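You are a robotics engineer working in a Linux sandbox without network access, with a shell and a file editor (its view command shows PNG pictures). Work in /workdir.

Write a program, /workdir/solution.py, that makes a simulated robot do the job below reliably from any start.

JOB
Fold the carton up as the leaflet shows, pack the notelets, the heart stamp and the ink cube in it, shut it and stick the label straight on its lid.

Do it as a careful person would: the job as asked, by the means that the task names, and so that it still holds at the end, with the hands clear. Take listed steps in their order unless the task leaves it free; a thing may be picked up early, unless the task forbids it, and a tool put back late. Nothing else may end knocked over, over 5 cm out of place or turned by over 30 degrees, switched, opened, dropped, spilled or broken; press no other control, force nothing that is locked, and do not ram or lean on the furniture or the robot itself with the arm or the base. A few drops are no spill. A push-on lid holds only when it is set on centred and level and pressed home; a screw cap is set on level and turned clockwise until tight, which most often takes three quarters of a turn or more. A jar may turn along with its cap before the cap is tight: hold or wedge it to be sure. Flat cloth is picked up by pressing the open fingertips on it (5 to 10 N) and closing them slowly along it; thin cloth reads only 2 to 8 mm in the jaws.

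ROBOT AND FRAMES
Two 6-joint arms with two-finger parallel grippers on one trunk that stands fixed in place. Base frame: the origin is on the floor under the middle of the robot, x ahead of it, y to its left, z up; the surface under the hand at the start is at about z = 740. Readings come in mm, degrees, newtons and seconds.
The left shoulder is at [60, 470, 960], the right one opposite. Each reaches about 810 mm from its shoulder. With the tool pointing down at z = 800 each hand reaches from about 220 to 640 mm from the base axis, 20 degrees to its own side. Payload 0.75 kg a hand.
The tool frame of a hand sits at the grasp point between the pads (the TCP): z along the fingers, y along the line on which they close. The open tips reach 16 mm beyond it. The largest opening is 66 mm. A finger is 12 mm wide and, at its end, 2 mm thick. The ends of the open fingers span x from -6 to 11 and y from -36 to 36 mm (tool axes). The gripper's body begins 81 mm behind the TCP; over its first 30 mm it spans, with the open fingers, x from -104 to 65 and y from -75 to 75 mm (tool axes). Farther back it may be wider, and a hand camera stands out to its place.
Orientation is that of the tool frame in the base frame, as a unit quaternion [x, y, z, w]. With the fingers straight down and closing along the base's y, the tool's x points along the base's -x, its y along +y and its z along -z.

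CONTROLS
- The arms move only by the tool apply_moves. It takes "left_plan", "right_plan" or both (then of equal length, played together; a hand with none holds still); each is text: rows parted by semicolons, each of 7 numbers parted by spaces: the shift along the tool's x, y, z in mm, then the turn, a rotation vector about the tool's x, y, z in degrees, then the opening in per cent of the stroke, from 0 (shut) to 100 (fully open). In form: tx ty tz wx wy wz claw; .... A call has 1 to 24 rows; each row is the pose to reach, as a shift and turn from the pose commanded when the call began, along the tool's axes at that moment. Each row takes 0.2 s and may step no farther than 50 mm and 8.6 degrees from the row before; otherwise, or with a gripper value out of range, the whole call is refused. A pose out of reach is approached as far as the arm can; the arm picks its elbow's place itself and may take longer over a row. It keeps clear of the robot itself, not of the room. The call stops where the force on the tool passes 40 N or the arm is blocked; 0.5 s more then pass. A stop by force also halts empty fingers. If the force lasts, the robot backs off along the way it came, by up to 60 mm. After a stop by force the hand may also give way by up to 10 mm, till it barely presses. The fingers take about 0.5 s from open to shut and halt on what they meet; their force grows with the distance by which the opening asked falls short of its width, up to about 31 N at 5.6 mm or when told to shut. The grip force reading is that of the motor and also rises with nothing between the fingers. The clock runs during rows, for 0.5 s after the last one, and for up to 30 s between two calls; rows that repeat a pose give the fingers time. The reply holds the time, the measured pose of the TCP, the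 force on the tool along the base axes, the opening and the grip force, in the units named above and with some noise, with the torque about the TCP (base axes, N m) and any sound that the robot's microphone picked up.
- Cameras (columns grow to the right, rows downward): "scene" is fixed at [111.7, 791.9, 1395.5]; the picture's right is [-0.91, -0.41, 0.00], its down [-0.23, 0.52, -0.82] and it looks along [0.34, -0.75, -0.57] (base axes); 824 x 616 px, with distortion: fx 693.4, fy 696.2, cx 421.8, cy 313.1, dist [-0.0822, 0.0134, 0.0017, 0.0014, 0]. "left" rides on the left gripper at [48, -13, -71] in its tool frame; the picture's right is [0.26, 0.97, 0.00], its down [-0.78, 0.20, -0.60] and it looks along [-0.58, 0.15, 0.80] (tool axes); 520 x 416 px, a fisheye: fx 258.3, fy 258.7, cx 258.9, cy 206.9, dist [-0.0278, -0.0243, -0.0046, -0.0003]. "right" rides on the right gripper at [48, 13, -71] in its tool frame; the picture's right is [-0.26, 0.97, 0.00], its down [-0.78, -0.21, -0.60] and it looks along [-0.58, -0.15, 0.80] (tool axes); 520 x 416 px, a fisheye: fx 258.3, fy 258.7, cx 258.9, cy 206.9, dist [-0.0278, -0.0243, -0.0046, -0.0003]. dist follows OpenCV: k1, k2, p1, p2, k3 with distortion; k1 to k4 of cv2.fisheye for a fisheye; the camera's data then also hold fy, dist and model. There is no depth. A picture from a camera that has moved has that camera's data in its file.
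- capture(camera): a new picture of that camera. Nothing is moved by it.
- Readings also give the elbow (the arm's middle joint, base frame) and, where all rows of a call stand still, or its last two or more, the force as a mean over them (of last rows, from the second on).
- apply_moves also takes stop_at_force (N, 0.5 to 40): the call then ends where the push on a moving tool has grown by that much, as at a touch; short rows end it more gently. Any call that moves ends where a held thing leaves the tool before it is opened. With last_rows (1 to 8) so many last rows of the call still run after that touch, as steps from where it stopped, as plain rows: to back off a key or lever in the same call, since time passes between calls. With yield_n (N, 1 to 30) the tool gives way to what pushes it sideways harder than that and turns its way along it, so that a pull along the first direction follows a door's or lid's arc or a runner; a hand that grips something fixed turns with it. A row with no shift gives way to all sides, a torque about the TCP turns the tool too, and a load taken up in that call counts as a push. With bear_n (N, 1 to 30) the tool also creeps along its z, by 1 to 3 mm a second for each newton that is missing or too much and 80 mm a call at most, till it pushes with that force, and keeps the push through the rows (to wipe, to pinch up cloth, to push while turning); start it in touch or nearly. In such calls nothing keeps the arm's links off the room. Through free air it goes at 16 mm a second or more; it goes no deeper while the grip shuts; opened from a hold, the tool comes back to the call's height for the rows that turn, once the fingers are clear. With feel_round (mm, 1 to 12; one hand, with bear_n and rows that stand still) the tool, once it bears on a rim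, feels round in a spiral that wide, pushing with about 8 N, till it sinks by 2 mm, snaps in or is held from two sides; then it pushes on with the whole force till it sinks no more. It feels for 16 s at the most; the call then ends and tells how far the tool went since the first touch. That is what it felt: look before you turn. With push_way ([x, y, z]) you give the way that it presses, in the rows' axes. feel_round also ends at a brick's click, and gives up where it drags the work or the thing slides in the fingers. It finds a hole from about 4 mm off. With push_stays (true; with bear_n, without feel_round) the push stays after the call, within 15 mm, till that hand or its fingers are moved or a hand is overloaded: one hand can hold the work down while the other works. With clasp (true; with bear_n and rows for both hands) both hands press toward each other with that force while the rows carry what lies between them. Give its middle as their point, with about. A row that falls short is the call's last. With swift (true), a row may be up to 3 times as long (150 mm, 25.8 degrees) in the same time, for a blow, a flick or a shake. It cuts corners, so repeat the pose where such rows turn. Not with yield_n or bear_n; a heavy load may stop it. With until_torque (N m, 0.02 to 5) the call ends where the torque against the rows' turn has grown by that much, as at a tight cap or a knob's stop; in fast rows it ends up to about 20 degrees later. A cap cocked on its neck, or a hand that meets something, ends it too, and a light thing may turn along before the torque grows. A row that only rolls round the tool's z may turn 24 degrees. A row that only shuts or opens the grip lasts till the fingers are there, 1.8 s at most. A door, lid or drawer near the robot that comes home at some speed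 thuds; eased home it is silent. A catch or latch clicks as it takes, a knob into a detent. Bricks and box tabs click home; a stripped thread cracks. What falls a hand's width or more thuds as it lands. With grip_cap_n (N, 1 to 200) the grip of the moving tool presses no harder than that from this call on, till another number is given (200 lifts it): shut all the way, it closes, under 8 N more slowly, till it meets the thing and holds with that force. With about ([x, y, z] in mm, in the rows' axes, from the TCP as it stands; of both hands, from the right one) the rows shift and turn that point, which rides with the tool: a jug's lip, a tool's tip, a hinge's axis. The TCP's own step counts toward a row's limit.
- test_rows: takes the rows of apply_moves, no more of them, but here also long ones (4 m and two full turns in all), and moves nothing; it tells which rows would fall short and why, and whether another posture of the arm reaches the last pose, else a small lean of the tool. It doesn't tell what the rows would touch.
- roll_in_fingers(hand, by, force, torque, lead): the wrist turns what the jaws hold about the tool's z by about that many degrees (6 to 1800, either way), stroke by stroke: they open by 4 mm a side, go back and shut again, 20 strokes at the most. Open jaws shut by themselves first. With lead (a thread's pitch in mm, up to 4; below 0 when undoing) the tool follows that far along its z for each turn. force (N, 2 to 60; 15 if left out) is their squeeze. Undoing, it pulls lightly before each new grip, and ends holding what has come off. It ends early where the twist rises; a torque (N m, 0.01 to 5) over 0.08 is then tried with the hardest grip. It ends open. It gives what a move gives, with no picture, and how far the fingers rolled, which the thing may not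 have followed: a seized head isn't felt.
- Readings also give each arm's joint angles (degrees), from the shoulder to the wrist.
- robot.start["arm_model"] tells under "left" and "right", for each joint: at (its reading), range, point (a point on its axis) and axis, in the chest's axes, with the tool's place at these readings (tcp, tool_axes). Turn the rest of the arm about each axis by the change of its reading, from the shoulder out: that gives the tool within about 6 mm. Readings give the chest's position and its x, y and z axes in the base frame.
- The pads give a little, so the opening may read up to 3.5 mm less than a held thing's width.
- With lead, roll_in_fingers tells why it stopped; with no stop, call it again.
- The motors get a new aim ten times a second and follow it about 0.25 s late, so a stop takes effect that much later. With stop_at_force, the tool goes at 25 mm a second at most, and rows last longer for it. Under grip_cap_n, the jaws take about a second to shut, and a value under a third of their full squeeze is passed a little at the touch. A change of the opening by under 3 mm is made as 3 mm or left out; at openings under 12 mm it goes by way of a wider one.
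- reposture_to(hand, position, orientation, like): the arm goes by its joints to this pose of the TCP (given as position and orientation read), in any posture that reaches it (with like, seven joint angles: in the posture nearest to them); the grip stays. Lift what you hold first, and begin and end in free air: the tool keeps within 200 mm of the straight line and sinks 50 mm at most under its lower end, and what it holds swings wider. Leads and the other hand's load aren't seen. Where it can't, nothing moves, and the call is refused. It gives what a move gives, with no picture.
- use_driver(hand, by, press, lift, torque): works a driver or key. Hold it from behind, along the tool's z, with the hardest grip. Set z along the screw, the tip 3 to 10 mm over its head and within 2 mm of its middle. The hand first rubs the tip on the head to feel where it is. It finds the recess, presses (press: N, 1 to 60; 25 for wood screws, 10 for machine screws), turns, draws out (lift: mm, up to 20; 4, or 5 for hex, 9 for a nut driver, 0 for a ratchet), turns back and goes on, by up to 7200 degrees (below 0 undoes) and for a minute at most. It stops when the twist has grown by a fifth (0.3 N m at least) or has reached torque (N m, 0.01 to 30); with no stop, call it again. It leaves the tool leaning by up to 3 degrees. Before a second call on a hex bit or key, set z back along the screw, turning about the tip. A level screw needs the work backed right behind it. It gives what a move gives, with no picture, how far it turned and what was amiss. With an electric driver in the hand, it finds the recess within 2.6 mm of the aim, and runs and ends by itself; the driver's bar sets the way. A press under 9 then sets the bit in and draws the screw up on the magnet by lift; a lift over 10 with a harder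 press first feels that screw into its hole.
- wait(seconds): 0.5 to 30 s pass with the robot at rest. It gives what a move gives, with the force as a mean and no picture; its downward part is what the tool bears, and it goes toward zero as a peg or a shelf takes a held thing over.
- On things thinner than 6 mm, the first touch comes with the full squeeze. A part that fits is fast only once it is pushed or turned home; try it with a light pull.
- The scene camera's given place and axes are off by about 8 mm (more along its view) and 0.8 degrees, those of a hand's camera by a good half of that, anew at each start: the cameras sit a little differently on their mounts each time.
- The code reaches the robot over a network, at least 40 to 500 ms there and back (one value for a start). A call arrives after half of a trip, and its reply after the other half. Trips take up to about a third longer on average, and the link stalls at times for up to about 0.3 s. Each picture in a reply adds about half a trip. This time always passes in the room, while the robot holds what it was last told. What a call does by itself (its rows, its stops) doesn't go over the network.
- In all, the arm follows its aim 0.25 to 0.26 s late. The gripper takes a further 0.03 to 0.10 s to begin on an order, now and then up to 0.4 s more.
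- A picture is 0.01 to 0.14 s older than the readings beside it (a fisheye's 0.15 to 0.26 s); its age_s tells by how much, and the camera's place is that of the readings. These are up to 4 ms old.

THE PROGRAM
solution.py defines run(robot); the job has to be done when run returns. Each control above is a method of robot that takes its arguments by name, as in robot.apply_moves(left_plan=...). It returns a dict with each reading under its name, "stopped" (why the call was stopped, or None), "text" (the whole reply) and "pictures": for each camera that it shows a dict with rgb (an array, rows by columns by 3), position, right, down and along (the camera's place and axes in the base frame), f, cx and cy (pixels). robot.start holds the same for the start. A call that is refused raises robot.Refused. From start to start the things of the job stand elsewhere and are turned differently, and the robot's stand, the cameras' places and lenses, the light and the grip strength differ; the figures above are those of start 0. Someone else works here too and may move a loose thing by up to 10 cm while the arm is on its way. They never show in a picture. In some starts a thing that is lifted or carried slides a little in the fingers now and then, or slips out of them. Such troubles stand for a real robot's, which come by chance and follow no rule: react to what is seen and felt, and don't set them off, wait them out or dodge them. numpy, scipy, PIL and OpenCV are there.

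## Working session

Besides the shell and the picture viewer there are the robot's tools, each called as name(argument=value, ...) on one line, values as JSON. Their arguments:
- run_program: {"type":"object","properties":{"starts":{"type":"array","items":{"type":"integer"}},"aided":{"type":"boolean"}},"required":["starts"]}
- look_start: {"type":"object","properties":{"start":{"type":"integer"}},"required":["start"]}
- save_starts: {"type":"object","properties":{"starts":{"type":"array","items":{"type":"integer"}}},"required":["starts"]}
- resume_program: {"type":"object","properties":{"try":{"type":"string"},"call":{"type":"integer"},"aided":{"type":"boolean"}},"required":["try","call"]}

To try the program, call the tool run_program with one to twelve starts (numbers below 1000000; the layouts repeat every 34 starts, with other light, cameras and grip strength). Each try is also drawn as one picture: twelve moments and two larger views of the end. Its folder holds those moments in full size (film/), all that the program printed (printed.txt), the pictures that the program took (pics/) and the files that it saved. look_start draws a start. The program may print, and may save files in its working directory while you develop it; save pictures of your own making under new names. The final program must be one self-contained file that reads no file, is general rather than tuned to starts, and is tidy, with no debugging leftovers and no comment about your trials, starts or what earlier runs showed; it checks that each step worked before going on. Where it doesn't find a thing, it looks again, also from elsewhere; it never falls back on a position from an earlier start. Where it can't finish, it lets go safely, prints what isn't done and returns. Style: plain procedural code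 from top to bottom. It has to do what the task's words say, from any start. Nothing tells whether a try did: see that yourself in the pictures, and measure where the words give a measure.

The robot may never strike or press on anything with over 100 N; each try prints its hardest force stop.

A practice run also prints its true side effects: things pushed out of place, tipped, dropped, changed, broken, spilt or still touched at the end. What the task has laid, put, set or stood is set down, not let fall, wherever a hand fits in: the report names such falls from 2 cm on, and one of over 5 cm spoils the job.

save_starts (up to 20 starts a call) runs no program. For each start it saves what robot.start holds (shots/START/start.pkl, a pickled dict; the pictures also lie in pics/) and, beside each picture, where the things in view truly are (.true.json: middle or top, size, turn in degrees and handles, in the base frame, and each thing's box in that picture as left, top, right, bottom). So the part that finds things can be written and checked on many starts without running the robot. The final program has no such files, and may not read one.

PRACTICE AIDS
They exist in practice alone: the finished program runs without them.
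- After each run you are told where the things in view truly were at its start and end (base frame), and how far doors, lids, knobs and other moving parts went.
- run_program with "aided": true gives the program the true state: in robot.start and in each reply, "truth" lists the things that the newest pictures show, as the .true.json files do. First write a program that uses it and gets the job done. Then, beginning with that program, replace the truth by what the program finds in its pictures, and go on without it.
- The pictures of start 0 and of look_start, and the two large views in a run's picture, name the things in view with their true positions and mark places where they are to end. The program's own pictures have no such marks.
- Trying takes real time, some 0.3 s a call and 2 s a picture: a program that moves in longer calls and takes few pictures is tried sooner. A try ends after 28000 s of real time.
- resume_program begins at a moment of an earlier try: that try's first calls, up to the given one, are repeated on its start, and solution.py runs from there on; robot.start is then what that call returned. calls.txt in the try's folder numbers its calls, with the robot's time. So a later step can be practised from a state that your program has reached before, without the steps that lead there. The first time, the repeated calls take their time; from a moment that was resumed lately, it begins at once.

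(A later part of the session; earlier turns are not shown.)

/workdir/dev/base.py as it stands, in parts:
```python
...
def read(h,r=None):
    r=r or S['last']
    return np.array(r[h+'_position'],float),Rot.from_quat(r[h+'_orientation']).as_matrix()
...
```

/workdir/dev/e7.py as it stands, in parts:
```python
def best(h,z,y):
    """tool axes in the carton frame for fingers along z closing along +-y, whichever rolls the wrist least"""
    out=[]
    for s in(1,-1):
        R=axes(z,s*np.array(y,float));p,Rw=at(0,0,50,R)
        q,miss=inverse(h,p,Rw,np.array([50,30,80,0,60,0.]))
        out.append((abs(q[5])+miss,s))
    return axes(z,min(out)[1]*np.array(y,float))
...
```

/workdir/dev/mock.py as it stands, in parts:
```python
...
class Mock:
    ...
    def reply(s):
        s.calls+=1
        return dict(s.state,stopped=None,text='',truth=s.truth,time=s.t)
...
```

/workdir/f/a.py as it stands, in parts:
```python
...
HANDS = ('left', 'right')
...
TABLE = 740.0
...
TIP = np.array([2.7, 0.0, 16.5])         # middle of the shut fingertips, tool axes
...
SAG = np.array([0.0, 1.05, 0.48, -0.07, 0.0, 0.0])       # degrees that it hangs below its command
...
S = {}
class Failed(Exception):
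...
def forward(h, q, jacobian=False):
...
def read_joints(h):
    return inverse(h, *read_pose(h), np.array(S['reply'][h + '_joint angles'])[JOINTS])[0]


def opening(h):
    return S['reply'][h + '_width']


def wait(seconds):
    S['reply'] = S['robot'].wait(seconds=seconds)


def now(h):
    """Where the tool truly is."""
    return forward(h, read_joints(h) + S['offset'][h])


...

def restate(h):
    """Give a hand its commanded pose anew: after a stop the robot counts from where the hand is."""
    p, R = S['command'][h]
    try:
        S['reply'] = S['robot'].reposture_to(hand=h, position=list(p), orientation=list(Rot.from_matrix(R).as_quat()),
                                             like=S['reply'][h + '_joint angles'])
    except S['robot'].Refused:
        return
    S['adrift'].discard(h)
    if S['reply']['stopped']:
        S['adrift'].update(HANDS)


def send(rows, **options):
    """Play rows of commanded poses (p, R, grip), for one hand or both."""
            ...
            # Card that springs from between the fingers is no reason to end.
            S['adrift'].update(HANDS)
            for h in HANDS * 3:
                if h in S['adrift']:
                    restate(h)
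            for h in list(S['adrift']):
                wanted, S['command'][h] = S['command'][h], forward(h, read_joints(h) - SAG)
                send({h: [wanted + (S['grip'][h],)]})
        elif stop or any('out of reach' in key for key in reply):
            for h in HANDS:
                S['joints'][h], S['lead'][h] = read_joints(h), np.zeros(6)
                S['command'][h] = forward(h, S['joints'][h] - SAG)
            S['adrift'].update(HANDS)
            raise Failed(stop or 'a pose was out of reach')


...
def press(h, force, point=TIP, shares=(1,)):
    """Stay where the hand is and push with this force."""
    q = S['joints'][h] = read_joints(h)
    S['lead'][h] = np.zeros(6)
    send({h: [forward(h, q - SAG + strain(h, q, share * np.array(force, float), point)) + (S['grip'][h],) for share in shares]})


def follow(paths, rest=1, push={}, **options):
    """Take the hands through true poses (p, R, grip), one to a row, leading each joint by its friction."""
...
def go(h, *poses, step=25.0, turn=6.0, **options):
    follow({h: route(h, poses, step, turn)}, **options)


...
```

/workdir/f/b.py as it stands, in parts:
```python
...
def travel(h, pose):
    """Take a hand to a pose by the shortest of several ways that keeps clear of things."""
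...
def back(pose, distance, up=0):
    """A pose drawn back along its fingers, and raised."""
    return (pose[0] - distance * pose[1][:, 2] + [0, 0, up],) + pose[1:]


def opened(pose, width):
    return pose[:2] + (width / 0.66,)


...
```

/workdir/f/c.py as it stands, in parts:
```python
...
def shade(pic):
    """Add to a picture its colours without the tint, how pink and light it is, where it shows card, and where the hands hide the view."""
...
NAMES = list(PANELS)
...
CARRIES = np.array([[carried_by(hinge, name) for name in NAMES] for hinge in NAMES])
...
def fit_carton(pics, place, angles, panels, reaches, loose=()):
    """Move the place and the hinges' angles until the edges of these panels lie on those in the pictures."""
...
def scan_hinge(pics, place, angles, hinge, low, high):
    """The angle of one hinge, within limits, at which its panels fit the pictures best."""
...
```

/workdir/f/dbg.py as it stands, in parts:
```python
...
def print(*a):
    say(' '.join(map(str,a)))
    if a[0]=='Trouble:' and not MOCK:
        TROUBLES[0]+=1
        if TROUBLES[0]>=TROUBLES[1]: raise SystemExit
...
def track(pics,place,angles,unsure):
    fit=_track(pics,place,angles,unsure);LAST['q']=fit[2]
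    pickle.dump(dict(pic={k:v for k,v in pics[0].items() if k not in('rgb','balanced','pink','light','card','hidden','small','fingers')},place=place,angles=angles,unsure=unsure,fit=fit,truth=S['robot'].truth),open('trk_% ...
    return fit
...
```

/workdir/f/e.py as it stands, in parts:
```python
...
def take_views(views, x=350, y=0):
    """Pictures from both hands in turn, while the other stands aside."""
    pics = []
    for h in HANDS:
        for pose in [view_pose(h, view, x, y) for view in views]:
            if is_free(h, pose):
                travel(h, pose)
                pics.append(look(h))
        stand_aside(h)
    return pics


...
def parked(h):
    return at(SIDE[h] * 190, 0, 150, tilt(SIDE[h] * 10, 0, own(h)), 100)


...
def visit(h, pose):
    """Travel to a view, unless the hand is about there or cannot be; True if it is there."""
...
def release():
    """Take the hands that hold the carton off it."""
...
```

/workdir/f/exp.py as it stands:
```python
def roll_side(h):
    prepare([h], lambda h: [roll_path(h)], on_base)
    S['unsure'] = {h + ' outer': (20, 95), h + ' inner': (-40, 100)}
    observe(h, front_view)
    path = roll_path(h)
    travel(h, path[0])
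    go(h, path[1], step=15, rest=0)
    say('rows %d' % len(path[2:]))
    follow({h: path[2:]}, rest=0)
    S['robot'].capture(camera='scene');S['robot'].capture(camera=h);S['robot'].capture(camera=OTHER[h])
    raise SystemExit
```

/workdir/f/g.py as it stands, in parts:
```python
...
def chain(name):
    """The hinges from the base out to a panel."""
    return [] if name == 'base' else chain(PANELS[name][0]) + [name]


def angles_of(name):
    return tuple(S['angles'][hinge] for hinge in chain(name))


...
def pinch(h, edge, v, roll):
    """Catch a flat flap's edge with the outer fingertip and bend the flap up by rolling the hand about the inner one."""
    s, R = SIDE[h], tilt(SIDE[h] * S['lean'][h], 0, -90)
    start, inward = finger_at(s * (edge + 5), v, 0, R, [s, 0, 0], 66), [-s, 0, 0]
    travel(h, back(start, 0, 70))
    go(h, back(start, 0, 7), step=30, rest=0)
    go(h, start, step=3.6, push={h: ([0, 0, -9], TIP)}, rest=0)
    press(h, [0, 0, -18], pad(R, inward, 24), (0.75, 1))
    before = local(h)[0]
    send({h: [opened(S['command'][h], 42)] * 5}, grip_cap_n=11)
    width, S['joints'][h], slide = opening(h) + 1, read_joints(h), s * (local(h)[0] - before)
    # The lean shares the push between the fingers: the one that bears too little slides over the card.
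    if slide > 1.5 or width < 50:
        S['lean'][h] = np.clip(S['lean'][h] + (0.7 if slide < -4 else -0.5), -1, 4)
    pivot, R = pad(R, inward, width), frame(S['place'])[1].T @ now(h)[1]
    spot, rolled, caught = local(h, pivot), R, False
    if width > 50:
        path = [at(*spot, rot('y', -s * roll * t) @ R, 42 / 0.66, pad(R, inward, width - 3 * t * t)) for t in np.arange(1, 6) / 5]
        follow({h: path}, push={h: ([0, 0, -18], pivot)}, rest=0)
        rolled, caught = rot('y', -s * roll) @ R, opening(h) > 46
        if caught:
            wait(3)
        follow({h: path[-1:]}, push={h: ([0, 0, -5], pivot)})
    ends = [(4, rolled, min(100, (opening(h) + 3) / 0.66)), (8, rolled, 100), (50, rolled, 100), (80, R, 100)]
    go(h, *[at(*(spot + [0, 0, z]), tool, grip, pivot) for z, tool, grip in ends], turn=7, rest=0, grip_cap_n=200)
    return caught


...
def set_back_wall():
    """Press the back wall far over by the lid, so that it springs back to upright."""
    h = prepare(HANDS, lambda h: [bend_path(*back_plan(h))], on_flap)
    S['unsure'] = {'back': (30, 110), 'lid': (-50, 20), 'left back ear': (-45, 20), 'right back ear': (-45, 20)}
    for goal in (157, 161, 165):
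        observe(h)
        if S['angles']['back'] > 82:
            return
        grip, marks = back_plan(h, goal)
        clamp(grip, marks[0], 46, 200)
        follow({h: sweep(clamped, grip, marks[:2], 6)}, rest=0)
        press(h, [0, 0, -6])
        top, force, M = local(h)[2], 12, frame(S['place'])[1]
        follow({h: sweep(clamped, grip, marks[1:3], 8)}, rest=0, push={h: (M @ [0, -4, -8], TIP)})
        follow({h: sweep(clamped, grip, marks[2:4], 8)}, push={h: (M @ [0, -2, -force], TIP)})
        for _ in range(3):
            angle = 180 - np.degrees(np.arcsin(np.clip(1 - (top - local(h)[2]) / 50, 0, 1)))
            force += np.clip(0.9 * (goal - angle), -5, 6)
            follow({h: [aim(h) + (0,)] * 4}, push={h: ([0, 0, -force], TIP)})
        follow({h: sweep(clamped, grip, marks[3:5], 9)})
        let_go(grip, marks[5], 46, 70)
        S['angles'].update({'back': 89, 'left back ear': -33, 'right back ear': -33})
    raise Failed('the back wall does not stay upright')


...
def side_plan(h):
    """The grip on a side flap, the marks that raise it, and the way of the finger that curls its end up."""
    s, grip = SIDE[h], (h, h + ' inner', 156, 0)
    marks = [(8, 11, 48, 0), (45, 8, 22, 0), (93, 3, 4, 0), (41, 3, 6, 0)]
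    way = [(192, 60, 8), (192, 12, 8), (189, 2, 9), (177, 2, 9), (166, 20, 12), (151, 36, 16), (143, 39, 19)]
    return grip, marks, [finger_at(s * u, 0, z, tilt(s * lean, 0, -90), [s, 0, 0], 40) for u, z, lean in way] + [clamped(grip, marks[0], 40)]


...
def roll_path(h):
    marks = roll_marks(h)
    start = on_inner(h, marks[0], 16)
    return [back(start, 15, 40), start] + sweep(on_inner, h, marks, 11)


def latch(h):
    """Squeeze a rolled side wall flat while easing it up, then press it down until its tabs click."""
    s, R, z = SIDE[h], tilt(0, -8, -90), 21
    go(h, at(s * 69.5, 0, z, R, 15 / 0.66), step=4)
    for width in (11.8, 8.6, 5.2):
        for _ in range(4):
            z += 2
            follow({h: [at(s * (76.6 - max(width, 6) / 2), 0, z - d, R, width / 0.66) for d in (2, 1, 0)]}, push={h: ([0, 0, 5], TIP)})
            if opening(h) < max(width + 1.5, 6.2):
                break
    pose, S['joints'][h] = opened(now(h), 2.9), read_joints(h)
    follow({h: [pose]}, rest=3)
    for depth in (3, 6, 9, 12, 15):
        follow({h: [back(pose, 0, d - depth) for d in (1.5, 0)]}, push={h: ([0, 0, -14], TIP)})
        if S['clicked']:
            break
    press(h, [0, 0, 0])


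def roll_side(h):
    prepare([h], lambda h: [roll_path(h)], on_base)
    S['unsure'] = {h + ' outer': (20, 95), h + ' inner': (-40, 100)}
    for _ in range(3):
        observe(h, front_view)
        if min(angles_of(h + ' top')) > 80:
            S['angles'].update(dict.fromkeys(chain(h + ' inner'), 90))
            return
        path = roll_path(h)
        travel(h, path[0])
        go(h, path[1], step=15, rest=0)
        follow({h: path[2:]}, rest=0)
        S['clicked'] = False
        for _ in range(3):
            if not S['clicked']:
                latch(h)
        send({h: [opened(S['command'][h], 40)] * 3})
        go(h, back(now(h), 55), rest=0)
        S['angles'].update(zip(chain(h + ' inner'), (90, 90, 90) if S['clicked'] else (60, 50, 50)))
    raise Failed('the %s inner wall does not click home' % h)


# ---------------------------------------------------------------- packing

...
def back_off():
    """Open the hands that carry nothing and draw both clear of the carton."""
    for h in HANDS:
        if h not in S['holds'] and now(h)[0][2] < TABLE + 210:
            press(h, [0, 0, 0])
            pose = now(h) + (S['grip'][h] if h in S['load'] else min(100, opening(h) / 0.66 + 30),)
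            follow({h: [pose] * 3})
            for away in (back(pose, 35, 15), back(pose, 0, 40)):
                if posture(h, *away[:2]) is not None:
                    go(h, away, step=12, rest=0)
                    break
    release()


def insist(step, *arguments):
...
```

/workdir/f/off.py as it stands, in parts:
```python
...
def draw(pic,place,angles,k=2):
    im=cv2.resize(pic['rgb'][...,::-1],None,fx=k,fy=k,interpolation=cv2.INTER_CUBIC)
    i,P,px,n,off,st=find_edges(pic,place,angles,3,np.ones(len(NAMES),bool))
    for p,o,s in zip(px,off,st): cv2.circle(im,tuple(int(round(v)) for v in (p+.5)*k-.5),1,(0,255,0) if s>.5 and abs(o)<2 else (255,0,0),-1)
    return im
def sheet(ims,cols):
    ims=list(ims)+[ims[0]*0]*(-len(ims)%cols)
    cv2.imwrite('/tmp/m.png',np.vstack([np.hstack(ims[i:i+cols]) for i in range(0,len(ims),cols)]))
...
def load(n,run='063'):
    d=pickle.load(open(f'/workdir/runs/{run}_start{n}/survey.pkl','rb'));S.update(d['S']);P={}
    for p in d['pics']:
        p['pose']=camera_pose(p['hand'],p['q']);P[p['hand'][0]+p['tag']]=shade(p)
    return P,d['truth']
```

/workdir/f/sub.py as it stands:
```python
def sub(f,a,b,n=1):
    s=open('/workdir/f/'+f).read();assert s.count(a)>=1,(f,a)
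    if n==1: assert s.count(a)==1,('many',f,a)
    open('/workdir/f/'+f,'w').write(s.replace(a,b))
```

```bash
cd /workdir/f; rm exp.py; mkdir -p old/v081; cp a.py b.py c.py d.py e.py g.py old/v081/; cat > /tmp/ed.py <<'E'
from sub import sub
sub('a.py', '''def wait(seconds):
    S['reply'] = S['robot'].wait(seconds=seconds)


def now(h):''', '''def now(h):''')
sub('a.py', '''def restate(h):''', '''def halt(hands, why):
    """End a step that was stopped; the robot now counts from where these hands are."""
    for h in hands:
        S['joints'][h], S['lead'][h] = read_joints(h), np.zeros(6)
        S['command'][h] = forward(h, S['joints'][h] - SAG)
    S['adrift'].update(hands)
    raise Failed(why)


def wait(seconds):
    S['reply'] = S['robot'].wait(seconds=seconds)
    if S['reply']['stopped']:
        halt(HANDS, S['reply']['stopped'])


def restate(h):''')
sub('a.py', '''        elif stop or any('out of reach' in key for key in reply):
            for h in HANDS:
                S['joints'][h], S['lead'][h] = read_joints(h), np.zeros(6)
                S['command'][h] = forward(h, S['joints'][h] - SAG)
            S['adrift'].update(HANDS)
            raise Failed(stop or 'a pose was out of reach')
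''', '''        elif stop:
            halt(HANDS, stop)
        for h, key in product(rows, reply):
            if key.startswith(h) and 'out of reach' in key:
                S['adrift'].add(h)
                if max(map(float, re.findall(r'short by ([\\d.]+) mm', str(reply[key]))), default=np.inf) > 8:
                    halt([h], 'a pose was out of reach')
''')
sub('g.py', '''        follow({h: path}, push={h: ([0, 0, -18], pivot)}, rest=0)''', '''        follow({h: path}, push={h: ([0, 0, -15], pivot)}, rest=0)''')
sub('g.py', '''(93, 3, 4, 0), (41, 3, 6, 0)]''', '''(93, 0, -3, 0), (41, 3, 6, 0)]''')
sub('g.py', '''def latch(h):
    """Squeeze a rolled side wall flat while easing it up, then press it down until its tabs click."""''',
'''def latch(h, grip, force):
    """Squeeze a rolled side wall flat while easing it up, then press it down until its tabs click; False if the inner wall has got away."""''')
sub('g.py', '''    pose, S['joints'][h] = opened(now(h), 2.9), read_joints(h)
    follow({h: [pose]}, rest=3)
''', '''    pose, S['joints'][h] = opened(now(h), grip), read_joints(h)
    follow({h: [pose]}, rest=3)
    if opening(h) < 4.5:
        return False
''')
sub('g.py', '''push={h: ([0, 0, -14], TIP)})
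        if S['clicked']:
            break
    press(h, [0, 0, 0])
''', '''push={h: ([0, 0, -force], TIP)})
        if S['clicked']:
            break
    press(h, [0, 0, 0])
    return True
''')
sub('g.py', '''        if min(angles_of(h + ' top')) > 80:
            S['angles'].update(dict.fromkeys(chain(h + ' inner'), 90))
            return
        path = roll_path(h)
        travel(h, path[0])
        go(h, path[1], step=15, rest=0)
        follow({h: path[2:]}, rest=0)
        S['clicked'] = False
        for _ in range(3):
            if not S['clicked']:
                latch(h)
        send({h: [opened(S['command'][h], 40)] * 3})
        go(h, back(now(h), 55), rest=0)
        S['angles'].update(zip(chain(h + ' inner'), (90, 90, 90) if S['clicked'] else (60, 50, 50)))
    raise Failed('the %s inner wall does not click home' % h)
''', '''        if min(angles_of(h + ' top')) > 80:
            break
        path, S['clicked'] = roll_path(h), False
        travel(h, path[0])
        go(h, path[1], step=15, rest=0)
        follow({h: path[2:]}, rest=0)
        for grip, force in ((2.9, 14), (2.9, 14), (0, 22)):
            if S['clicked'] or not latch(h, grip, force):
                break
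        send({h: [opened(S['command'][h], 40)] * 3})
        go(h, back(now(h), 55), rest=0)
        if S['clicked']:
            break
        S['angles'].update(zip(chain(h + ' inner'), (60, 50, 50)))
    else:
        raise Failed('the %s inner wall does not click home' % h)
    S['angles'].update(dict.fromkeys(chain(h + ' inner'), 90))
''')
sub('g.py', '''    for h in HANDS:
        if h not in S['holds'] and now(h)[0][2] < TABLE + 210:''', '''    for h in sorted(HANDS, key=lambda h: -now(h)[0][2]):
        if h not in S['holds'] and now(h)[0][2] < TABLE + 210:''')
sub('g.py', '''                    go(h, away, step=12, rest=0)
                    break
    release()''', '''                    go(h, away, step=12, rest=0)
                    break
            if S['holds']:
                visit(h, parked(h))
    release()''')
E
PYTHONPATH=/workdir/f python3 /tmp/ed.py; cat t19.py | head -30; cat off.py | head -30; cat b; /workdir/f/lg 081_start184 415 436
```

```text
exec(open("t8.py").read().rsplit("if __name__",1)[0])
from PIL import Image
import json
def loadtop(f):
    d=pickle.load(open(f,'rb'));pic=d['pic'];run=f.rsplit('/',1)[0];best=None
    for g in sorted(glob.glob(run+'/pics/*_%s.json'%pic['hand'])):
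        e=np.linalg.norm(np.array(json.load(open(g))['position'])-pic['position'])+abs(int(g.split('/')[-1].split('_')[0])-pic['n']*1.07)*1e-3
        if best is None or e<best[0]: best=(e,g)
    pic['rgb']=np.array(Image.open(best[1][:-4]+'png').convert('RGB'));d['file']=best[1]
    pose=pic['pose'];pic['pose']=given_pose(pic) if np.linalg.norm(pose[0]-pic['position'])>60 else pose
    shade(pic);pic['pose']=pose;return d
if __name__=='__main__':
  for run in sys.argv[1:]:
    for f in sorted(glob.glob(f'/workdir/runs/{run}/top_*.pkl'),key=lambda f:int(f.split('_')[-2])):
        if int(f.split('_')[-2])<50: continue
        d=loadtop(f);r=find_top(d['pic'],*d['args'])
        print(run,f.split('/')[-1],d['args'][0],'z %.0f'%d['args'][1],'%.2f -> %.2f'%(d['r'][1],r[1]),r[0]-d['r'][0],d['file'].split('/')[-1])
import pickle,glob,time,sys
exec(''.join(open('/workdir/f/'+f).read() for f in ('a.py','b.py','c.py','d.py')))
np.set_printoptions(precision=1,suppress=True,linewidth=220)
def draw(pic,place,angles,k=2):
    im=cv2.resize(pic['rgb'][...,::-1],None,fx=k,fy=k,interpolation=cv2.INTER_CUBIC)
    i,P,px,n,off,st=find_edges(pic,place,angles,3,np.ones(len(NAMES),bool))
    for p,o,s in zip(px,off,st): cv2.circle(im,tuple(int(round(v)) for v in (p+.5)*k-.5),1,(0,255,0) if s>.5 and abs(o)<2 else (255,0,0),-1)
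    return im
def sheet(ims,cols):
    ims=list(ims)+[ims[0]*0]*(-len(ims)%cols)
    cv2.imwrite('/tmp/m.png',np.vstack([np.hstack(ims[i:i+cols]) for i in range(0,len(ims),cols)]))
STARTS=[26,22,31,8,3,13,30,18,5,21,7,19]
def load(n,run='063'):
    d=pickle.load(open(f'/workdir/runs/{run}_start{n}/survey.pkl','rb'));S.update(d['S']);P={}
    for p in d['pics']:
        p['pose']=camera_pose(p['hand'],p['q']);P[p['hand'][0]+p['tag']]=shade(p)
    return P,d['truth']
cd /workdir/f; cat a.py b.py c.py d.py e.py g.py dbg.py > ../solution.py; echo "$1" >> ../solution.py; python3 -m pyflakes ../solution.py 2>/dev/null | head; python3 -c "exec(open('/workdir/solution.py').read())"
 415 roll_side, travel l-169.3 -0. 91.8 e1.1 1.5 1.7 w38.1 g0 f 6. -6. -4. r17.8 -6.9 1.8 e 3. -5.7 -4. w0.0 g23 f 2. 3. 16. 
 416 roll_side, go l-160.9 1.9 38.5 e1.4 1.9 1.2 w38.1 g0 f-4. 4. 4. r17.8 -6.9 1.8 e 3. -5.7 -4. w0.0 g23 f 1. 3. 15. 
 417 roll_side l-66.7 2. 25.5 e2.6 2. 2.8 w19.2 g1 f-4. 8. 3. r18. -6.9 1.8 e 3.2 -5.7 -4. w0.0 g23 f 2. 2. 15. 
 418 roll_side, latch, go l-67. 2.3 24.6 e2.5 2.3 3.6 w14.4 g6 f-5. 11. 6. r18.1 -6.9 1.8 e 3.3 -5.8 -4. w0.0 g24 f 1. 3. 14. 
 419 roll_side, latch l-67.4 2.1 24.6 e3.3 2.1 1.6 w13.8 g8 f 8. -13. -7. r18. -6.9 1.8 e 3.2 -5.7 -4. w0.0 g23 f 1. 1. 16. 
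 420 roll_side, latch l-68.4 1.5 25.1 e2.3 1.5 0.1 w13.1 g6 f 4. -6. -8. r17.9 -7.2 1.8 e 3.1 -6. -4. w0.0 g24 f 1. 1. 15. 
 421 roll_side, latch l-70.7 2.2 29. e1.6 2.2 2. w8.6 g0 f 2. -4. 1. r17.9 -7.1 2. e 3.1 -6. -3.8 w0.0 g23 f-1. -2. 5. 
 NOTE 421 stopped stopped in row 4 (left hand): the held thing left the tool; the commanded pose is now the measured one
 422 roll_side, latch, restate l-70.7 1.5 29.4 e1.6 1.5 2.4 w8.6 g0 f 5. -8. -6. r17.8 -7.1 2.2 e 3. -6. -3.6 w0.0 g23 f-0. -1. 3. 
 423 roll_side, latch, restate l-70.7 1.6 30.1 e1.6 1.6 3.1 w8.6 g0 f 5. -8. -5. r17.9 -7.1 1.8 e 3.1 -6. -4. w0.0 g22 f-2. -0. 15. 
 424 roll_side, latch l-71.5 1.7 31.1 e2.1 1.7 2.1 w6.4 g4 f 7. -15. -4. r17.9 -7.2 1.9 e 3.1 -6.1 -3.9 w0.0 g23 f-2. -1. 14. 
 425 roll_side, latch l-71.5 0.6 31. e-0. -1.2 -0.1 w5.8 g14 f 2. -3. -0. r17.6 -7.4 2. e 2.9 -6.3 -3.8 w0.0 g23 f-0. 1. 15. 
 426 roll_side, latch l-71.9 0.6 30. e-0.4 -1.2 1.8 w5.8 g15 f 2. -6. 17. r17.7 -7.3 2. e 3. -6.2 -3.8 w0.0 g23 f-0. 2. 15. 
 427 roll_side, latch l-71.2 1. 29. e 0.3 -0.7 3.9 w5.8 g15 f 0. -2. 23. r17.8 -7.3 1.9 e 3. -6.1 -3.9 w0.0 g23 f-0. 1. 15. 
 NOTE 427 heard click
 428 roll_side, latch, press l-71.2 1. 28.8 e-0. 0. -0.2 w5.8 g14 f 0. -0. 3. r17.7 -7.3 1.9 e 3. -6.2 -3.9 w0.0 g23 f-1. 0. 17. 
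 429 roll_side l-71.3 1.2 28.9 e-0.1 0.1 -0.1 w40.0 g0 f 0. -0. 0. r17.7 -7.5 2. e 3. -6.3 -3.8 w0.0 g23 f-0. -0. 16. 
 430 roll_side, go l-71.1 -7.4 84. e 1. -0.6 0.6 w40.0 g0 f 4. -8. -3. r17.7 -7.5 2. e 3. -6.3 -3.8 w0.0 g23 f-0. 0. 16. 
 431 observe, visit, travel l-149.9 -28.7 128.7 e 0. 1.2 -1.6 w65.9 g0 f 6. -9. -2. r17.7 -7.5 2. e 3. -6.3 -3.8 w0.0 g23 f-0. 0. 15. 
 433 l q0.75 327 -64 -89 eNone lo 60/nan li 81/nan
 434 roll_side, travel l-93.1 -1.4 79.6 e-1. 0.4 -0.1 w43.8 g0 f 1. -2. 3. r 8.4 -6.7 2. e 3.1 -6.3 -3.9 w0.0 g23 f-1. 1. 16. 
 435 roll_side, go l-83.6 -1.4 26.3 e 2. -1.4 0.3 w43.8 g0 f-4. 7. 2. r 8.4 -6.7 2. e 3.1 -6.3 -3.9 w0.0 g23 f 0. 0. 16. 
 436 roll_side l-81.8 -1.5 14.8 e 1.1 -1.5 0.6 w37.8 g0 f-4. 8. 2. r 8.4 -6.7 2. e 3.1 -6.3 -3.9 w0.0 g23 f-1. 1. 16. 
```

```bash
cd /workdir/f; cat > t31.py <<'E'
exec(open("t27.py").read().rsplit("if __name__",1)[0])
from multiprocessing import Pool
def alt(pics,place,angles,unsure):
    angles=dict(angles)
    place,angles,_=fit_carton(pics,place,angles,np.ones(len(NAMES),bool),(4,3),unsure)
    for name,(low,high) in unsure.items(): angles[name]=scan_hinge(pics,place,angles,name,low,high)
    return fit_carton(pics,place,angles,np.ones(len(NAMES),bool),(7,5,3,3),unsure)
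def one(f):
    d=pickle.load(open(f,'rb'))
    if np.linalg.norm(d['fit'][0]-d['place'])<4: return None
    d=loadtrk2(f)
    a=track([d['pic']],d['place'],dict(d['angles']),d['unsure']);b=alt([d['pic']],d['place'],d['angles'],d['unsure'])
    diff=max([np.linalg.norm(a[0]-b[0])*2]+[abs(a[1][k]-b[1][k]) for k in a[1]])
    return f,d['place'],a,b,diff,d['unsure']
def loadtrk2(f):
    d=pickle.load(open(f,'rb'));d['pic'].setdefault('n',int(f.split('_')[-1][:-4]));S['tint']={}
    pic=d['pic'];run=f.rsplit('/',1)[0];best=None
    for g in sorted(glob.glob(run+'/pics/*_%s.json'%pic['hand'])):
        e=np.linalg.norm(np.array(json.load(open(g))['position'])-pic['position'])+abs(int(g.split('/')[-1].split('_')[0])-pic['n']*1.07)*1e-3
        if best is None or e<best[0]: best=(e,g)
    pic['rgb']=np.array(Image.open(best[1][:-4]+'png').convert('RGB'));d['file']=best[1];shade(pic);return d
if __name__=='__main__':
    F=sorted(glob.glob('/workdir/runs/081_start*/trk_*.pkl')+glob.glob('/workdir/runs/079_start*/trk_*.pkl'))
    with Pool(4) as P: R=[r for r in P.map(one,F,8) if r]
    print(len(F),len(R))
    for f,p,a,b,diff,u in R:
        if diff>6 and b[2]>a[2]-.02: print(f.split('runs/')[1],a[0]-p,b[0]-p,'%.2f %.2f'%(a[2],b[2]),' '.join('%s %.0f/%.0f'%(k,a[1][k],b[1][k]) for k in a[1] if abs(a[1][k]-b[1][k])>5))
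E
nproc; time OMP_NUM_THREADS=1 python3 t31.py
```

```text
2
1855 233
079_start161/trk_399.pkl [-1.2 -4.1 -0.1] [-0.4  0.3  0.1] 0.80 0.79 
079_start164/trk_380.pkl [3.8 2.6 1.9] [3.7 1.5 1.8] 0.70 0.72 left inner 20/7
079_start164/trk_445.pkl [ 0.1  5.7 -0. ] [0.  1.  0.3] 0.75 0.77 right outer 84/89 right inner 91/65
079_start164/trk_671.pkl [-18.7  -6.5  -7.6] [-14.1  -5.3  -5.2] 0.48 0.48 left outer 96/89
079_start164/trk_723.pkl [  6.8 -23.   -5.7] [ 1.3 -7.1 -5.1] 0.20 0.34 back 90/96 lid -4/90
079_start166/trk_789.pkl [ 8.4 -9.4  8.9] [-1.4 -4.3  4.2] 0.26 0.26 
079_start166/trk_801.pkl [ 8.9 -9.3 11.9] [-4.  -0.7  0.6] 0.25 0.26 lid 32/-27
079_start166/trk_813.pkl [  5.9   1.4 -14. ] [ 1.   8.2 -2. ] 0.14 0.15 
079_start166/trk_822.pkl [-10.8  -7.  -16.3] [-2.2  5.2  1.7] 0.15 0.18 lid 18/27
079_start166/trk_828.pkl [ 4.2 -3.9 -2. ] [ 1.3 -5.1  2.7] 0.27 0.25 lid -20/38
079_start168/trk_428.pkl [-0.4  5.3  1.6] [-0.8  5.7  1.6] 0.86 0.93 left inner -40/-46
079_start171/trk_721.pkl [-6.6 23.4 -2.8] [ 0.3  4.1 -3.5] 0.27 0.37 lid 3/72
079_start171/trk_776.pkl [  8.6 -17.9  -9. ] [ 11.6 -14.1  -6.1] 0.34 0.39 lid 1/104
081_start175/trk_843.pkl [-2.3 -3.9  0. ] [-2.8 -3.6  0.1] 0.66 0.68 lid 92/85
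081_start175/trk_874.pkl [-3.9 -5.5 -0.2] [-4.5 -5.7  0.4] 0.80 0.82 lid 85/91
081_start184/trk_433.pkl [-2.5  4.  -1.9] [-2.6  3.6 -1.7] 0.75 0.75 left inner 81/-3
081_start184/trk_728.pkl [-1.   4.1 -0.8] [-0.9 11.2 -0.9] 0.69 0.76 left outer 62/89 left inner 34/22
081_start184/trk_769.pkl [ 1.3  5.1 -0.6] [ 1.3  5.1 -0.5] 0.78 0.79 left inner 46/36
081_start192/trk_582.pkl [-5.1  2.  -0.5] [-5.2  1.9 -0.5] 0.57 0.60 left inner 30/22
081_start192/trk_594.pkl [ -3.3 -21.1   0.5] [ -3.5 -20.9   0.6] 0.83 0.85 left inner 37/-26
081_start192/trk_665.pkl [ -1.3 -15.4   2.4] [ -1.1 -11.2   2.5] 0.34 0.33 
real	0m31.913s
user	0m59.840s
sys	0m1.625s
```

```bash
cd /workdir/f; cat > t32.py <<'E'
exec(open("t31.py").read().rsplit("if __name__",1)[0])
ims=[]
for k in (414,433,728):
    f=[g for g in glob.glob('/workdir/runs/081_start184/trk_*.pkl') if abs(int(g.split('_')[-1][:-4])-k)<2][0]
    d=loadtrk2(f);print(f,d['place'],d['fit'][0],d['fit'][2],{k:round(v) for k,v in d['fit'][1].items()})
    ims.append(draw(d['pic'],*d['fit'][:2])[:640,150:900])
    if k==433:
        r=fit_carton([d['pic']],d['place'],d['angles'],np.ones(len(NAMES),bool),(12,8,5,3,3));print(r[0],r[2]);ims.append(draw(d['pic'],*r[:2])[:640,150:900])
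sheet(ims,2)
E
python3 t32.py
```

```text
/workdir/runs/081_start184/trk_414.pkl [327.7 -54.7 -89.4] [327.8 -54.5 -89.4] 0.8125 {'front': 89, 'back': 87, 'lid': -35, 'tuck': 1, 'left front ear': 83, 'left back ear': 87, 'left outer': 44, 'left top': 3, 'left inner': 4, 'left wing': 3, 'right front ear': 86, 'right back ear': 88, 'right outer': 46, 'right top': 3, 'right inner': 3, 'right wing': 1}
/workdir/runs/081_start184/trk_433.pkl [329.6 -68.1 -86.8] [327.1 -64.1 -88.7] 0.7453416149068323 {'front': 89, 'back': 88, 'lid': -34, 'tuck': 1, 'left front ear': 82, 'left back ear': 87, 'left outer': 60, 'left top': 90, 'left inner': 81, 'left wing': 3, 'right front ear': 86, 'right back ear': 88, 'right outer': 46, 'right top': 3, 'right inner': 3, 'right wing': 1}
[327.1 -65.1 -88.5] 0.6826347305389222
/workdir/runs/081_start184/trk_728.pkl [362.5 -83.3 -89. ] [361.5 -79.2 -89.9] 0.6927710843373494 {'front': 92, 'back': 89, 'lid': -32, 'tuck': 1, 'left front ear': 84, 'left back ear': 82, 'left outer': 62, 'left top': 50, 'left inner': 34, 'left wing': 9, 'right front ear': 88, 'right back ear': 87, 'right outer': 47, 'right top': 3, 'right inner': 3, 'right wing': 0}
```

View /tmp/m.png

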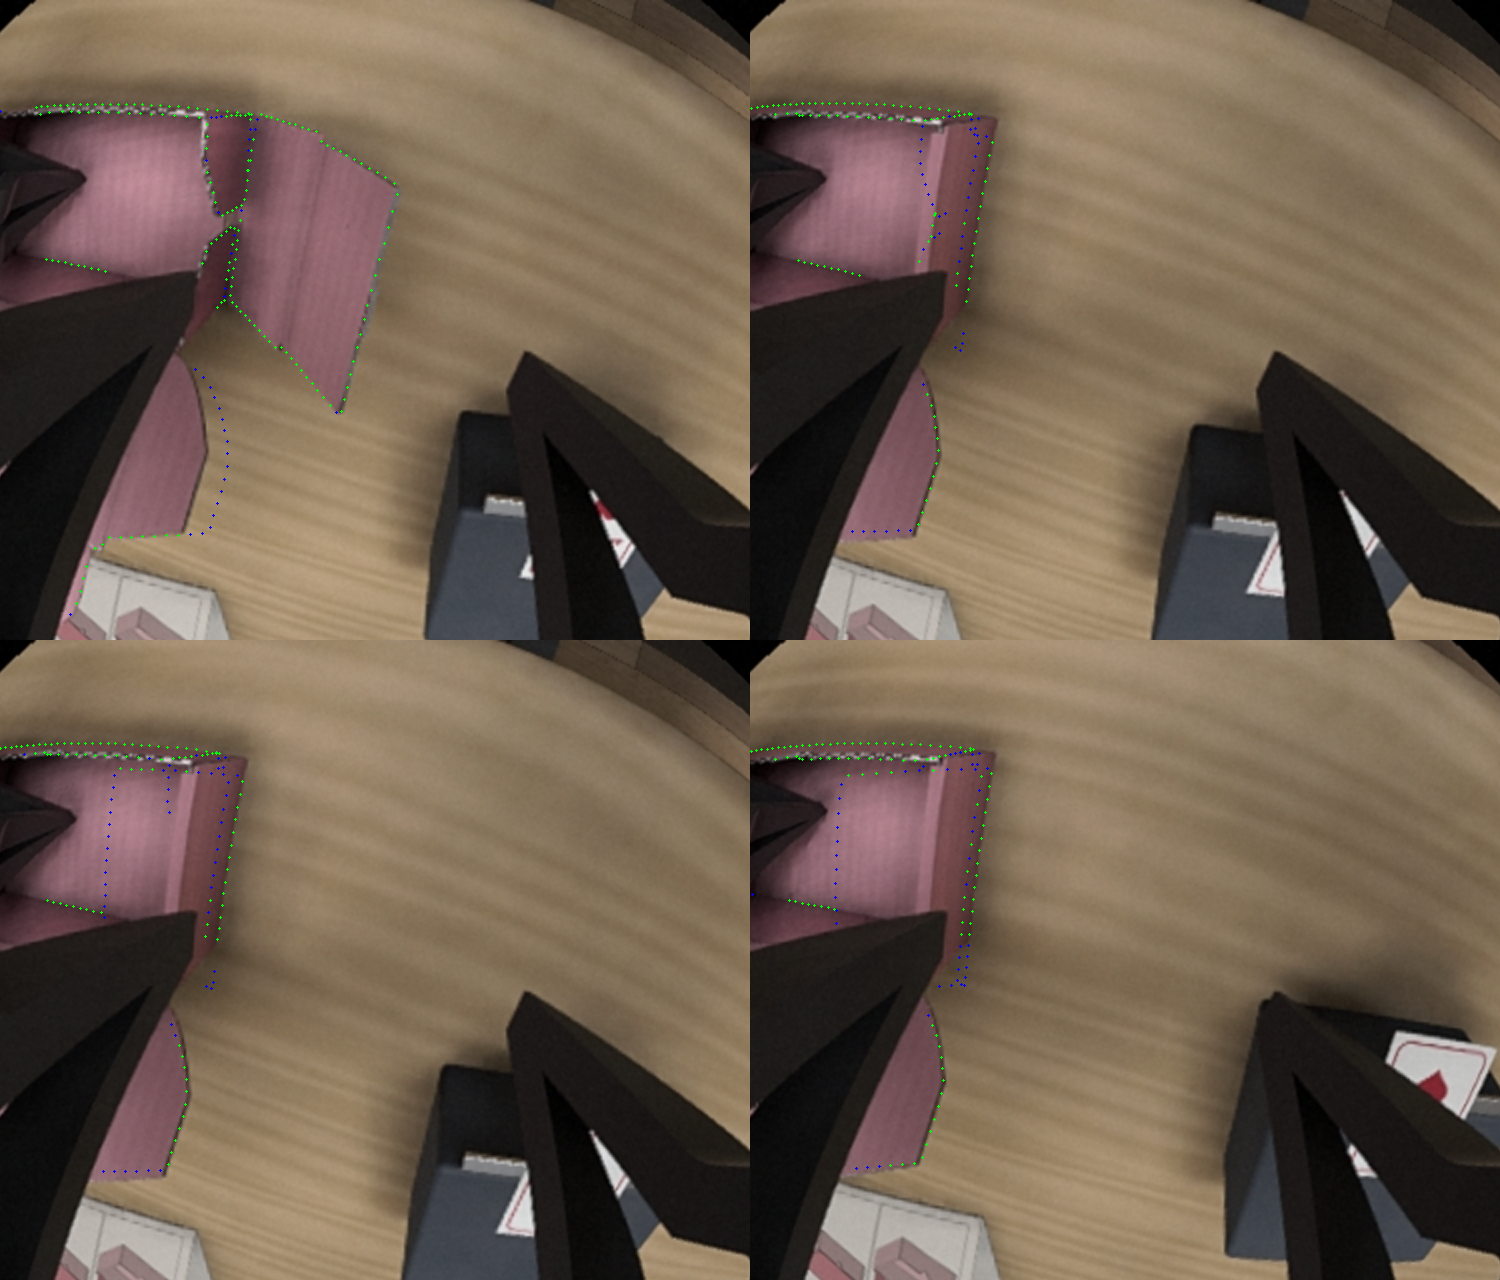

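```bash
cd /workdir/f; cat > t33.py <<'E'
exec(open("t31.py").read().rsplit("if __name__",1)[0])
def alt(pics,place,angles,unsure):
    W=['left wing','right wing'] if angles['back']>40 and angles['lid']<40 else []
    firm = ~CARRIES[[NAMES.index(name) for name in unsure]].any(0)
    place, angles, _ = fit_carton(pics, place, angles, firm, (12, 8, 4),W)
    for name,(low,high) in unsure.items(): angles[name]=scan_hinge(pics,place,angles,name,low,high)
    return fit_carton(pics,place,angles,np.ones(len(NAMES),bool),(7,5,3,3),list(unsure)+W)
def one(f):
    d=loadtrk2(f)
    if d['angles']['back']<40 or d['angles']['lid']>40: return None
    a=track([d['pic']],d['place'],dict(d['angles']),d['unsure']);b=alt([d['pic']],d['place'],d['angles'],d['unsure'])
    diff=max([np.linalg.norm(a[0]-b[0])*2]+[abs(a[1][k]-b[1][k]) for k in a[1]])
    return f,d['place'],a,b,diff,d['unsure']
if __name__=='__main__':
    F=sorted(glob.glob('/workdir/runs/081_start*/trk_*.pkl'),key=lambda f:(f.split('/')[-2],int(f.split('_')[-1][:-4])))
    with Pool(2) as P: R=[r for r in P.map(one,F,8) if r]
    print(len(F),len(R),np.mean([r[2][2] for r in R]),np.mean([r[3][2] for r in R]),np.mean([np.linalg.norm(r[2][0]-r[1]) for r in R]),np.mean([np.linalg.norm(r[3][0]-r[1]) for r in R]))
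    for f,p,a,b,diff,u in R:
        if diff>7 and '192' not in f.split('/')[-2]: print(f.split('runs/')[1],a[0]-p,b[0]-p,'%.2f %.2f'%(a[2],b[2]),' '.join('%s %.0f/%.0f'%(k,a[1][k],b[1][k]) for k in a[1] if abs(a[1][k]-b[1][k])>5))
E
time OMP_NUM_THREADS=1 python3 t33.py | cut -c1-170 | head -90
```

```text
950 816 0.8557694637528405 0.8614590155682403 1.9936123678336166 2.0576713370537467
081_start173/trk_384.pkl [-0.7  4.3 -0.5] [-0.8  3.6 -0.5] 0.94 0.96 right wing -2/6
081_start173/trk_420.pkl [ 0.1 -1.9  0.7] [ 0.2 -1.4  0.7] 0.89 0.92 left wing -0/8
081_start173/trk_443.pkl [-0.6 -0.1  1.8] [-0.5  0.3  1.9] 0.90 0.91 left wing 0/7
081_start173/trk_547.pkl [ 0.1  1.2 -0.6] [ 0.1  1.4 -0.7] 0.86 0.85 right wing 86/79
081_start174/trk_333.pkl [ 0.7 -0.8 -2. ] [ 0.7 -1.4 -2.2] 0.88 0.91 right wing -2/11
081_start174/trk_369.pkl [-1.6  1.1  2.2] [-1.4  1.6  2.3] 0.90 0.91 left wing 2/10
081_start174/trk_371.pkl [-0.2  0.  -0.1] [-0.   0.9  0.1] 0.84 0.89 left wing 3/10
081_start174/trk_485.pkl [-0.1 -0.1 -0. ] [-0.1 -0.1  0. ] 0.82 0.82 right wing 83/76
081_start174/trk_496.pkl [ 1.4  1.7 -0.5] [ 1.4  1.5 -0.4] 0.83 0.83 left wing 85/72
081_start175/trk_366.pkl [-0.1  0.5  0. ] [-0.2  0.8  0. ] 0.83 0.86 left wing 1/34
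081_start175/trk_372.pkl [0.1 0.4 0. ] [-0.   0.7 -0. ] 0.85 0.88 left wing 1/34
081_start175/trk_383.pkl [-0.9  2.1  0.2] [-0.8  2.2  0.2] 0.85 0.90 left wing 1/38
081_start175/trk_386.pkl [ 0.3 -0.  -0. ] [ 0.4  0.1 -0.1] 0.85 0.87 left wing 1/26
081_start175/trk_391.pkl [-1.5  1.1 -0.3] [-1.4  1.2 -0.4] 0.80 0.84 left wing 2/21
081_start175/trk_404.pkl [1.6 0.6 0.6] [1.7 0.7 0.6] 0.87 0.90 left wing 2/23
081_start175/trk_406.pkl [-0.  -0.1 -0. ] [ 0.  -0.  -0.1] 0.86 0.89 left wing 2/23
081_start175/trk_418.pkl [1.5 0.5 0.5] [1.5 0.3 0.5] 0.86 0.87 left wing 2/24
081_start175/trk_424.pkl [-1.  -1.1 -0.3] [-1.  -0.9 -0.3] 0.90 0.93 left wing 2/35
081_start175/trk_435.pkl [0.4 4.2 0.1] [0.5 4.1 0.1] 0.88 0.92 left wing 2/38
081_start175/trk_440.pkl [ 0.2 -0.7  0.1] [ 0.2 -0.8  0. ] 0.84 0.89 left wing 2/37
081_start175/trk_475.pkl [-1.8  0.8  0.1] [-1.8  0.6  0.1] 0.83 0.88 left wing 2/29
081_start175/trk_487.pkl [-4.3  1.   0.7] [-4.2  1.1  0.7] 0.78 0.80 left wing 2/24
081_start175/trk_490.pkl [-0.1  0.7 -0. ] [-0.2  0.7 -0.1] 0.80 0.83 left wing 2/23
081_start175/trk_501.pkl [ 1.3  9.9 -0.7] [ 1.2  9.9 -0.7] 0.89 0.93 left wing 2/28
081_start175/trk_506.pkl [ 0.1 -0.1  0. ] [-0.  -0.2 -0. ] 0.89 0.94 left wing 2/28
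081_start175/trk_512.pkl [-2.1 -3.   0.3] [-2.3 -3.2  0.2] 0.90 0.98 left wing 2/28
081_start175/trk_535.pkl [ 0.3 -1.4  0.6] [ 0.2 -1.5  0.6] 0.88 0.95 left wing 2/34
081_start175/trk_537.pkl [-0.  -0.1 -0. ] [-0.1 -0.2 -0. ] 0.88 0.95 left wing 2/34
081_start175/trk_555.pkl [-0.7 -0.2  0.6] [-0.7 -0.3  0.4] 0.78 0.87 left wing 2/34
081_start175/trk_562.pkl [ 1.2  0.8 -0.7] [ 1.4  1.  -0.8] 0.85 0.88 left wing 2/34
081_start175/trk_574.pkl [ 6.1 -0.4  0.1] [ 6.2 -0.6  0. ] 0.82 0.85 left wing 2/33
081_start175/trk_578.pkl [-0.6  0.5  0. ] [-0.5  0.5  0.1] 0.81 0.81 left wing 2/24
081_start175/trk_584.pkl [-1.   3.1 -1.3] [-0.7  2.5 -1.4] 0.86 0.86 right wing -0/9
081_start175/trk_609.pkl [0.1 2.2 0. ] [ 0.2  2.1 -0. ] 0.78 0.81 left wing 2/27
081_start175/trk_620.pkl [-1.7  1.6  0. ] [-1.8  1.5 -0.1] 0.78 0.83 left wing 3/24
081_start175/trk_624.pkl [0.9 0.2 0.3] [0.9 0.3 0.2] 0.78 0.79 left wing 3/18
081_start175/trk_634.pkl [-13.1  26.6  -8.8] [-13.1  26.6  -8.8] 0.72 0.72 left wing 3/12
081_start175/trk_655.pkl [ 1.2 -1.9  0.2] [ 1.2 -2.   0.2] 0.77 0.77 left wing 3/18
081_start175/trk_666.pkl [-3.3 -1.7 -0.2] [-3.3 -1.7 -0.3] 0.77 0.83 left wing 3/26 right wing 85/75
081_start175/trk_669.pkl [ 0.2 -0.1  0. ] [ 0.2 -0.  -0. ] 0.78 0.84 left wing 3/26 right wing 84/76
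081_start175/trk_802.pkl [-0.3 -0.3 -0. ] [-0.5 -0.3  0.1] 0.79 0.79 left wing 87/94
081_start177/trk_201.pkl [-4.6 -1.   1.2] [-4.5 -1.3  1.3] 0.94 0.97 left wing -1/-9
081_start177/trk_328.pkl [ 0.5 11.2 -1. ] [ 0.5 10.7 -0.9] 0.66 0.69 right outer 1/17 right inner 31/20
081_start177/trk_340.pkl [-1.4 -0.6 -1.9] [ 1.2 -1.2 -3.5] 0.92 0.81 right wing 2/11
081_start177/trk_509.pkl [ 0.2 -4.7 -0.4] [ 0.2 -4.7 -0.4] 0.85 0.85 left wing 86/74
081_start178/trk_307.pkl [0.2 0.1 0.3] [0.3 0.1 0.2] 0.86 0.87 left wing -2/6
081_start178/trk_312.pkl [-1.1  0.9 -0.3] [-0.9  0.9 -0.3] 0.87 0.87 left wing -1/6
081_start178/trk_325.pkl [2.  0.3 1.3] [2.1 0.2 1.3] 0.89 0.89 left wing -1/7
081_start178/trk_331.pkl [ 0.  -0.5 -0. ] [ 0.1 -0.5 -0.1] 0.90 0.92 left wing -1/7
081_start178/trk_400.pkl [-0.   0.2  0.8] [-0.4  0.8  0.9] 0.92 0.89 right wing 2/-8
081_start178/trk_540.pkl [0.2 1.3 0.2] [0.2 1.4 0.2] 0.88 0.87 left wing 1/8
081_start178/trk_616.pkl [ 1.9 -0.5  0. ] [ 1.9 -0.8 -0. ] 0.88 0.89 left wing 85/69
081_start178/trk_627.pkl [-0.2  1.  -0. ] [-0.4  1.1 -0.1] 0.80 0.81 right wing 84/74
081_start178/trk_630.pkl [-0.2 -0.1 -0.1] [-0.4 -0.1 -0.2] 0.81 0.81 right wing 83/76
081_start179/trk_320.pkl [-1.9  2.8 -0. ] [ 0.7  2.2 -1.5] 0.90 0.82 right wing 2/12
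081_start179/trk_509.pkl [ 1.   0.8 -0.3] [ 1.1  0.7 -0.3] 0.83 0.84 right wing 85/76
081_start179/trk_542.pkl [ 0.4 -0.9 -0.1] [ 0.3 -0.7 -0.1] 0.82 0.82 right wing 83/70
081_start179/trk_557.pkl [-0.6  0.1  0.1] [-0.7  0.2  0.1] 0.80 0.80 right wing 84/73
081_start184/trk_112.pkl [-1.2 -0.2 -0.1] [-1.2 -0.2 -0.2] 0.93 0.93 right wing 0/12
081_start184/trk_123.pkl [-0.1 -0.4  0. ] [-0.2 -0.5  0. ] 0.93 0.92 right wing 0/15
081_start184/trk_272.pkl [-0.  -0.1  0.3] [-0.1  0.4  0.2] 0.82 0.86 left wing 2/35
081_start184/trk_278.pkl [ 0.7 -0.8  0.1] [ 0.8 -0.8  0.1] 0.80 0.85 left wing 2/35
081_start184/trk_283.pkl [-1.4  1.  -0.6] [-1.4  1.  -0.6] 0.79 0.79 left wing 2/15
081_start184/trk_296.pkl [ 0.9 -0.2  0.3] [ 0.9 -0.2  0.3] 0.84 0.86 left wing 2/18
081_start184/trk_298.pkl [-0.1 -0.1 -0. ] [-0.1 -0.1 -0. ] 0.85 0.88 left wing 2/17
081_start184/trk_310.pkl [ 1.6 -0.3  0.4] [ 1.6 -0.3  0.4] 0.85 0.88 left wing 2/17
081_start184/trk_316.pkl [-1.4  1.8  0.1] [-1.4  2.   0.1] 0.88 0.91 left wing 2/35
081_start184/trk_327.pkl [ 0.8 -2.4 -0.1] [ 0.9 -2.4 -0.1] 0.92 0.97 left wing 2/34
081_start184/trk_332.pkl [-0.1 -0.4  0.1] [-0.  -0.5  0. ] 0.90 0.95 left wing 2/32
081_start184/trk_367.pkl [-0.9  2.1 -0.1] [-0.9  1.9 -0.1] 0.90 0.93 left wing 2/28
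081_start184/trk_378.pkl [ 1.2 -0.2 -0.2] [ 1.2 -0.2 -0.2] 0.87 0.88 left wing 2/11
081_start184/trk_383.pkl [-0.5  2.8 -0.1] [-0.5  2.6 -0.2] 0.92 0.93 left wing 2/28
081_start184/trk_389.pkl [-1.1 -1.   0. ] [-1.1 -1.4 -0. ] 0.88 0.94 left wing 3/30
081_start184/trk_412.pkl [-2.6  1.2  1.6] [-2.7  0.7  1.5] 0.84 0.89 left wing 3/29
081_start184/trk_414.pkl [0.1 0.2 0.1] [-0.  -0.3 -0.1] 0.81 0.88 left wing 3/29
081_start184/trk_433.pkl [-2.5  4.  -1.9] [-2.7 12.9 -2.1] 0.75 0.86 left outer 60/89 left inner 81/70 left wing 3/29
081_start184/trk_474.pkl [-3.8  5.5 -2.9] [-3.6 13.5 -3. ] 0.66 0.83 left outer 64/89 left inner 34/25 left wing 3/30
081_start184/trk_522.pkl [ 2.1  7.5 -0.7] [ 2.2  7.3 -0.8] 0.86 0.90 left wing 3/27
081_start184/trk_526.pkl [-0.1  0.  -0. ] [ 0.1 -0.2 -0.2] 0.84 0.89 left wing 3/27
081_start184/trk_532.pkl [-1.2 -1.7 -0.1] [-1.2 -1.6 -0.2] 0.79 0.89 left wing 3/30
081_start184/trk_573.pkl [-1.8  2.1 -1.3] [-1.6 11.2 -1.4] 0.73 0.86 left outer 60/89 left inner 31/18 left wing 3/30
081_start184/trk_614.pkl [-2.7  5.5 -2.8] [-2.5 13.4 -2.9] 0.68 0.86 left outer 63/89 left inner 35/27 left wing 4/29
081_start184/trk_662.pkl [ 3.6  7.6 -1.2] [ 3.7  7.5 -1.3] 0.86 0.89 left wing 5/28
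081_start184/trk_665.pkl [0.  0.1 0. ] [ 0.2 -0.1 -0.1] 0.87 0.91 left wing 5/27
081_start184/trk_676.pkl [-0.8 -1.4 -0.5] [-0.9 -1.5 -0.5] 0.86 0.90 left wing 6/24
081_start184/trk_681.pkl [-0.   1.4 -0.3] [ 0.   1.3 -0.4] 0.82 0.87 left wing 6/27
081_start184/trk_687.pkl [-1.4  4.6 -0.9] [-1.  12.3 -1. ] 0.68 0.85 left outer 62/89 left inner 32/22 left wing 8/30
081_start184/trk_728.pkl [-1.   4.1 -0.8] [-0.9 11.3 -0.9] 0.69 0.85 left outer 62/89 left inner 34/19 left wing 9/30
081_start184/trk_769.pkl [ 1.3  5.1 -0.6] [ 1.3  5.2 -0.5] 0.78 0.86 left wing 11/30
real	1m41.205s
user	3m14.333s
sys	0m4.331s
```

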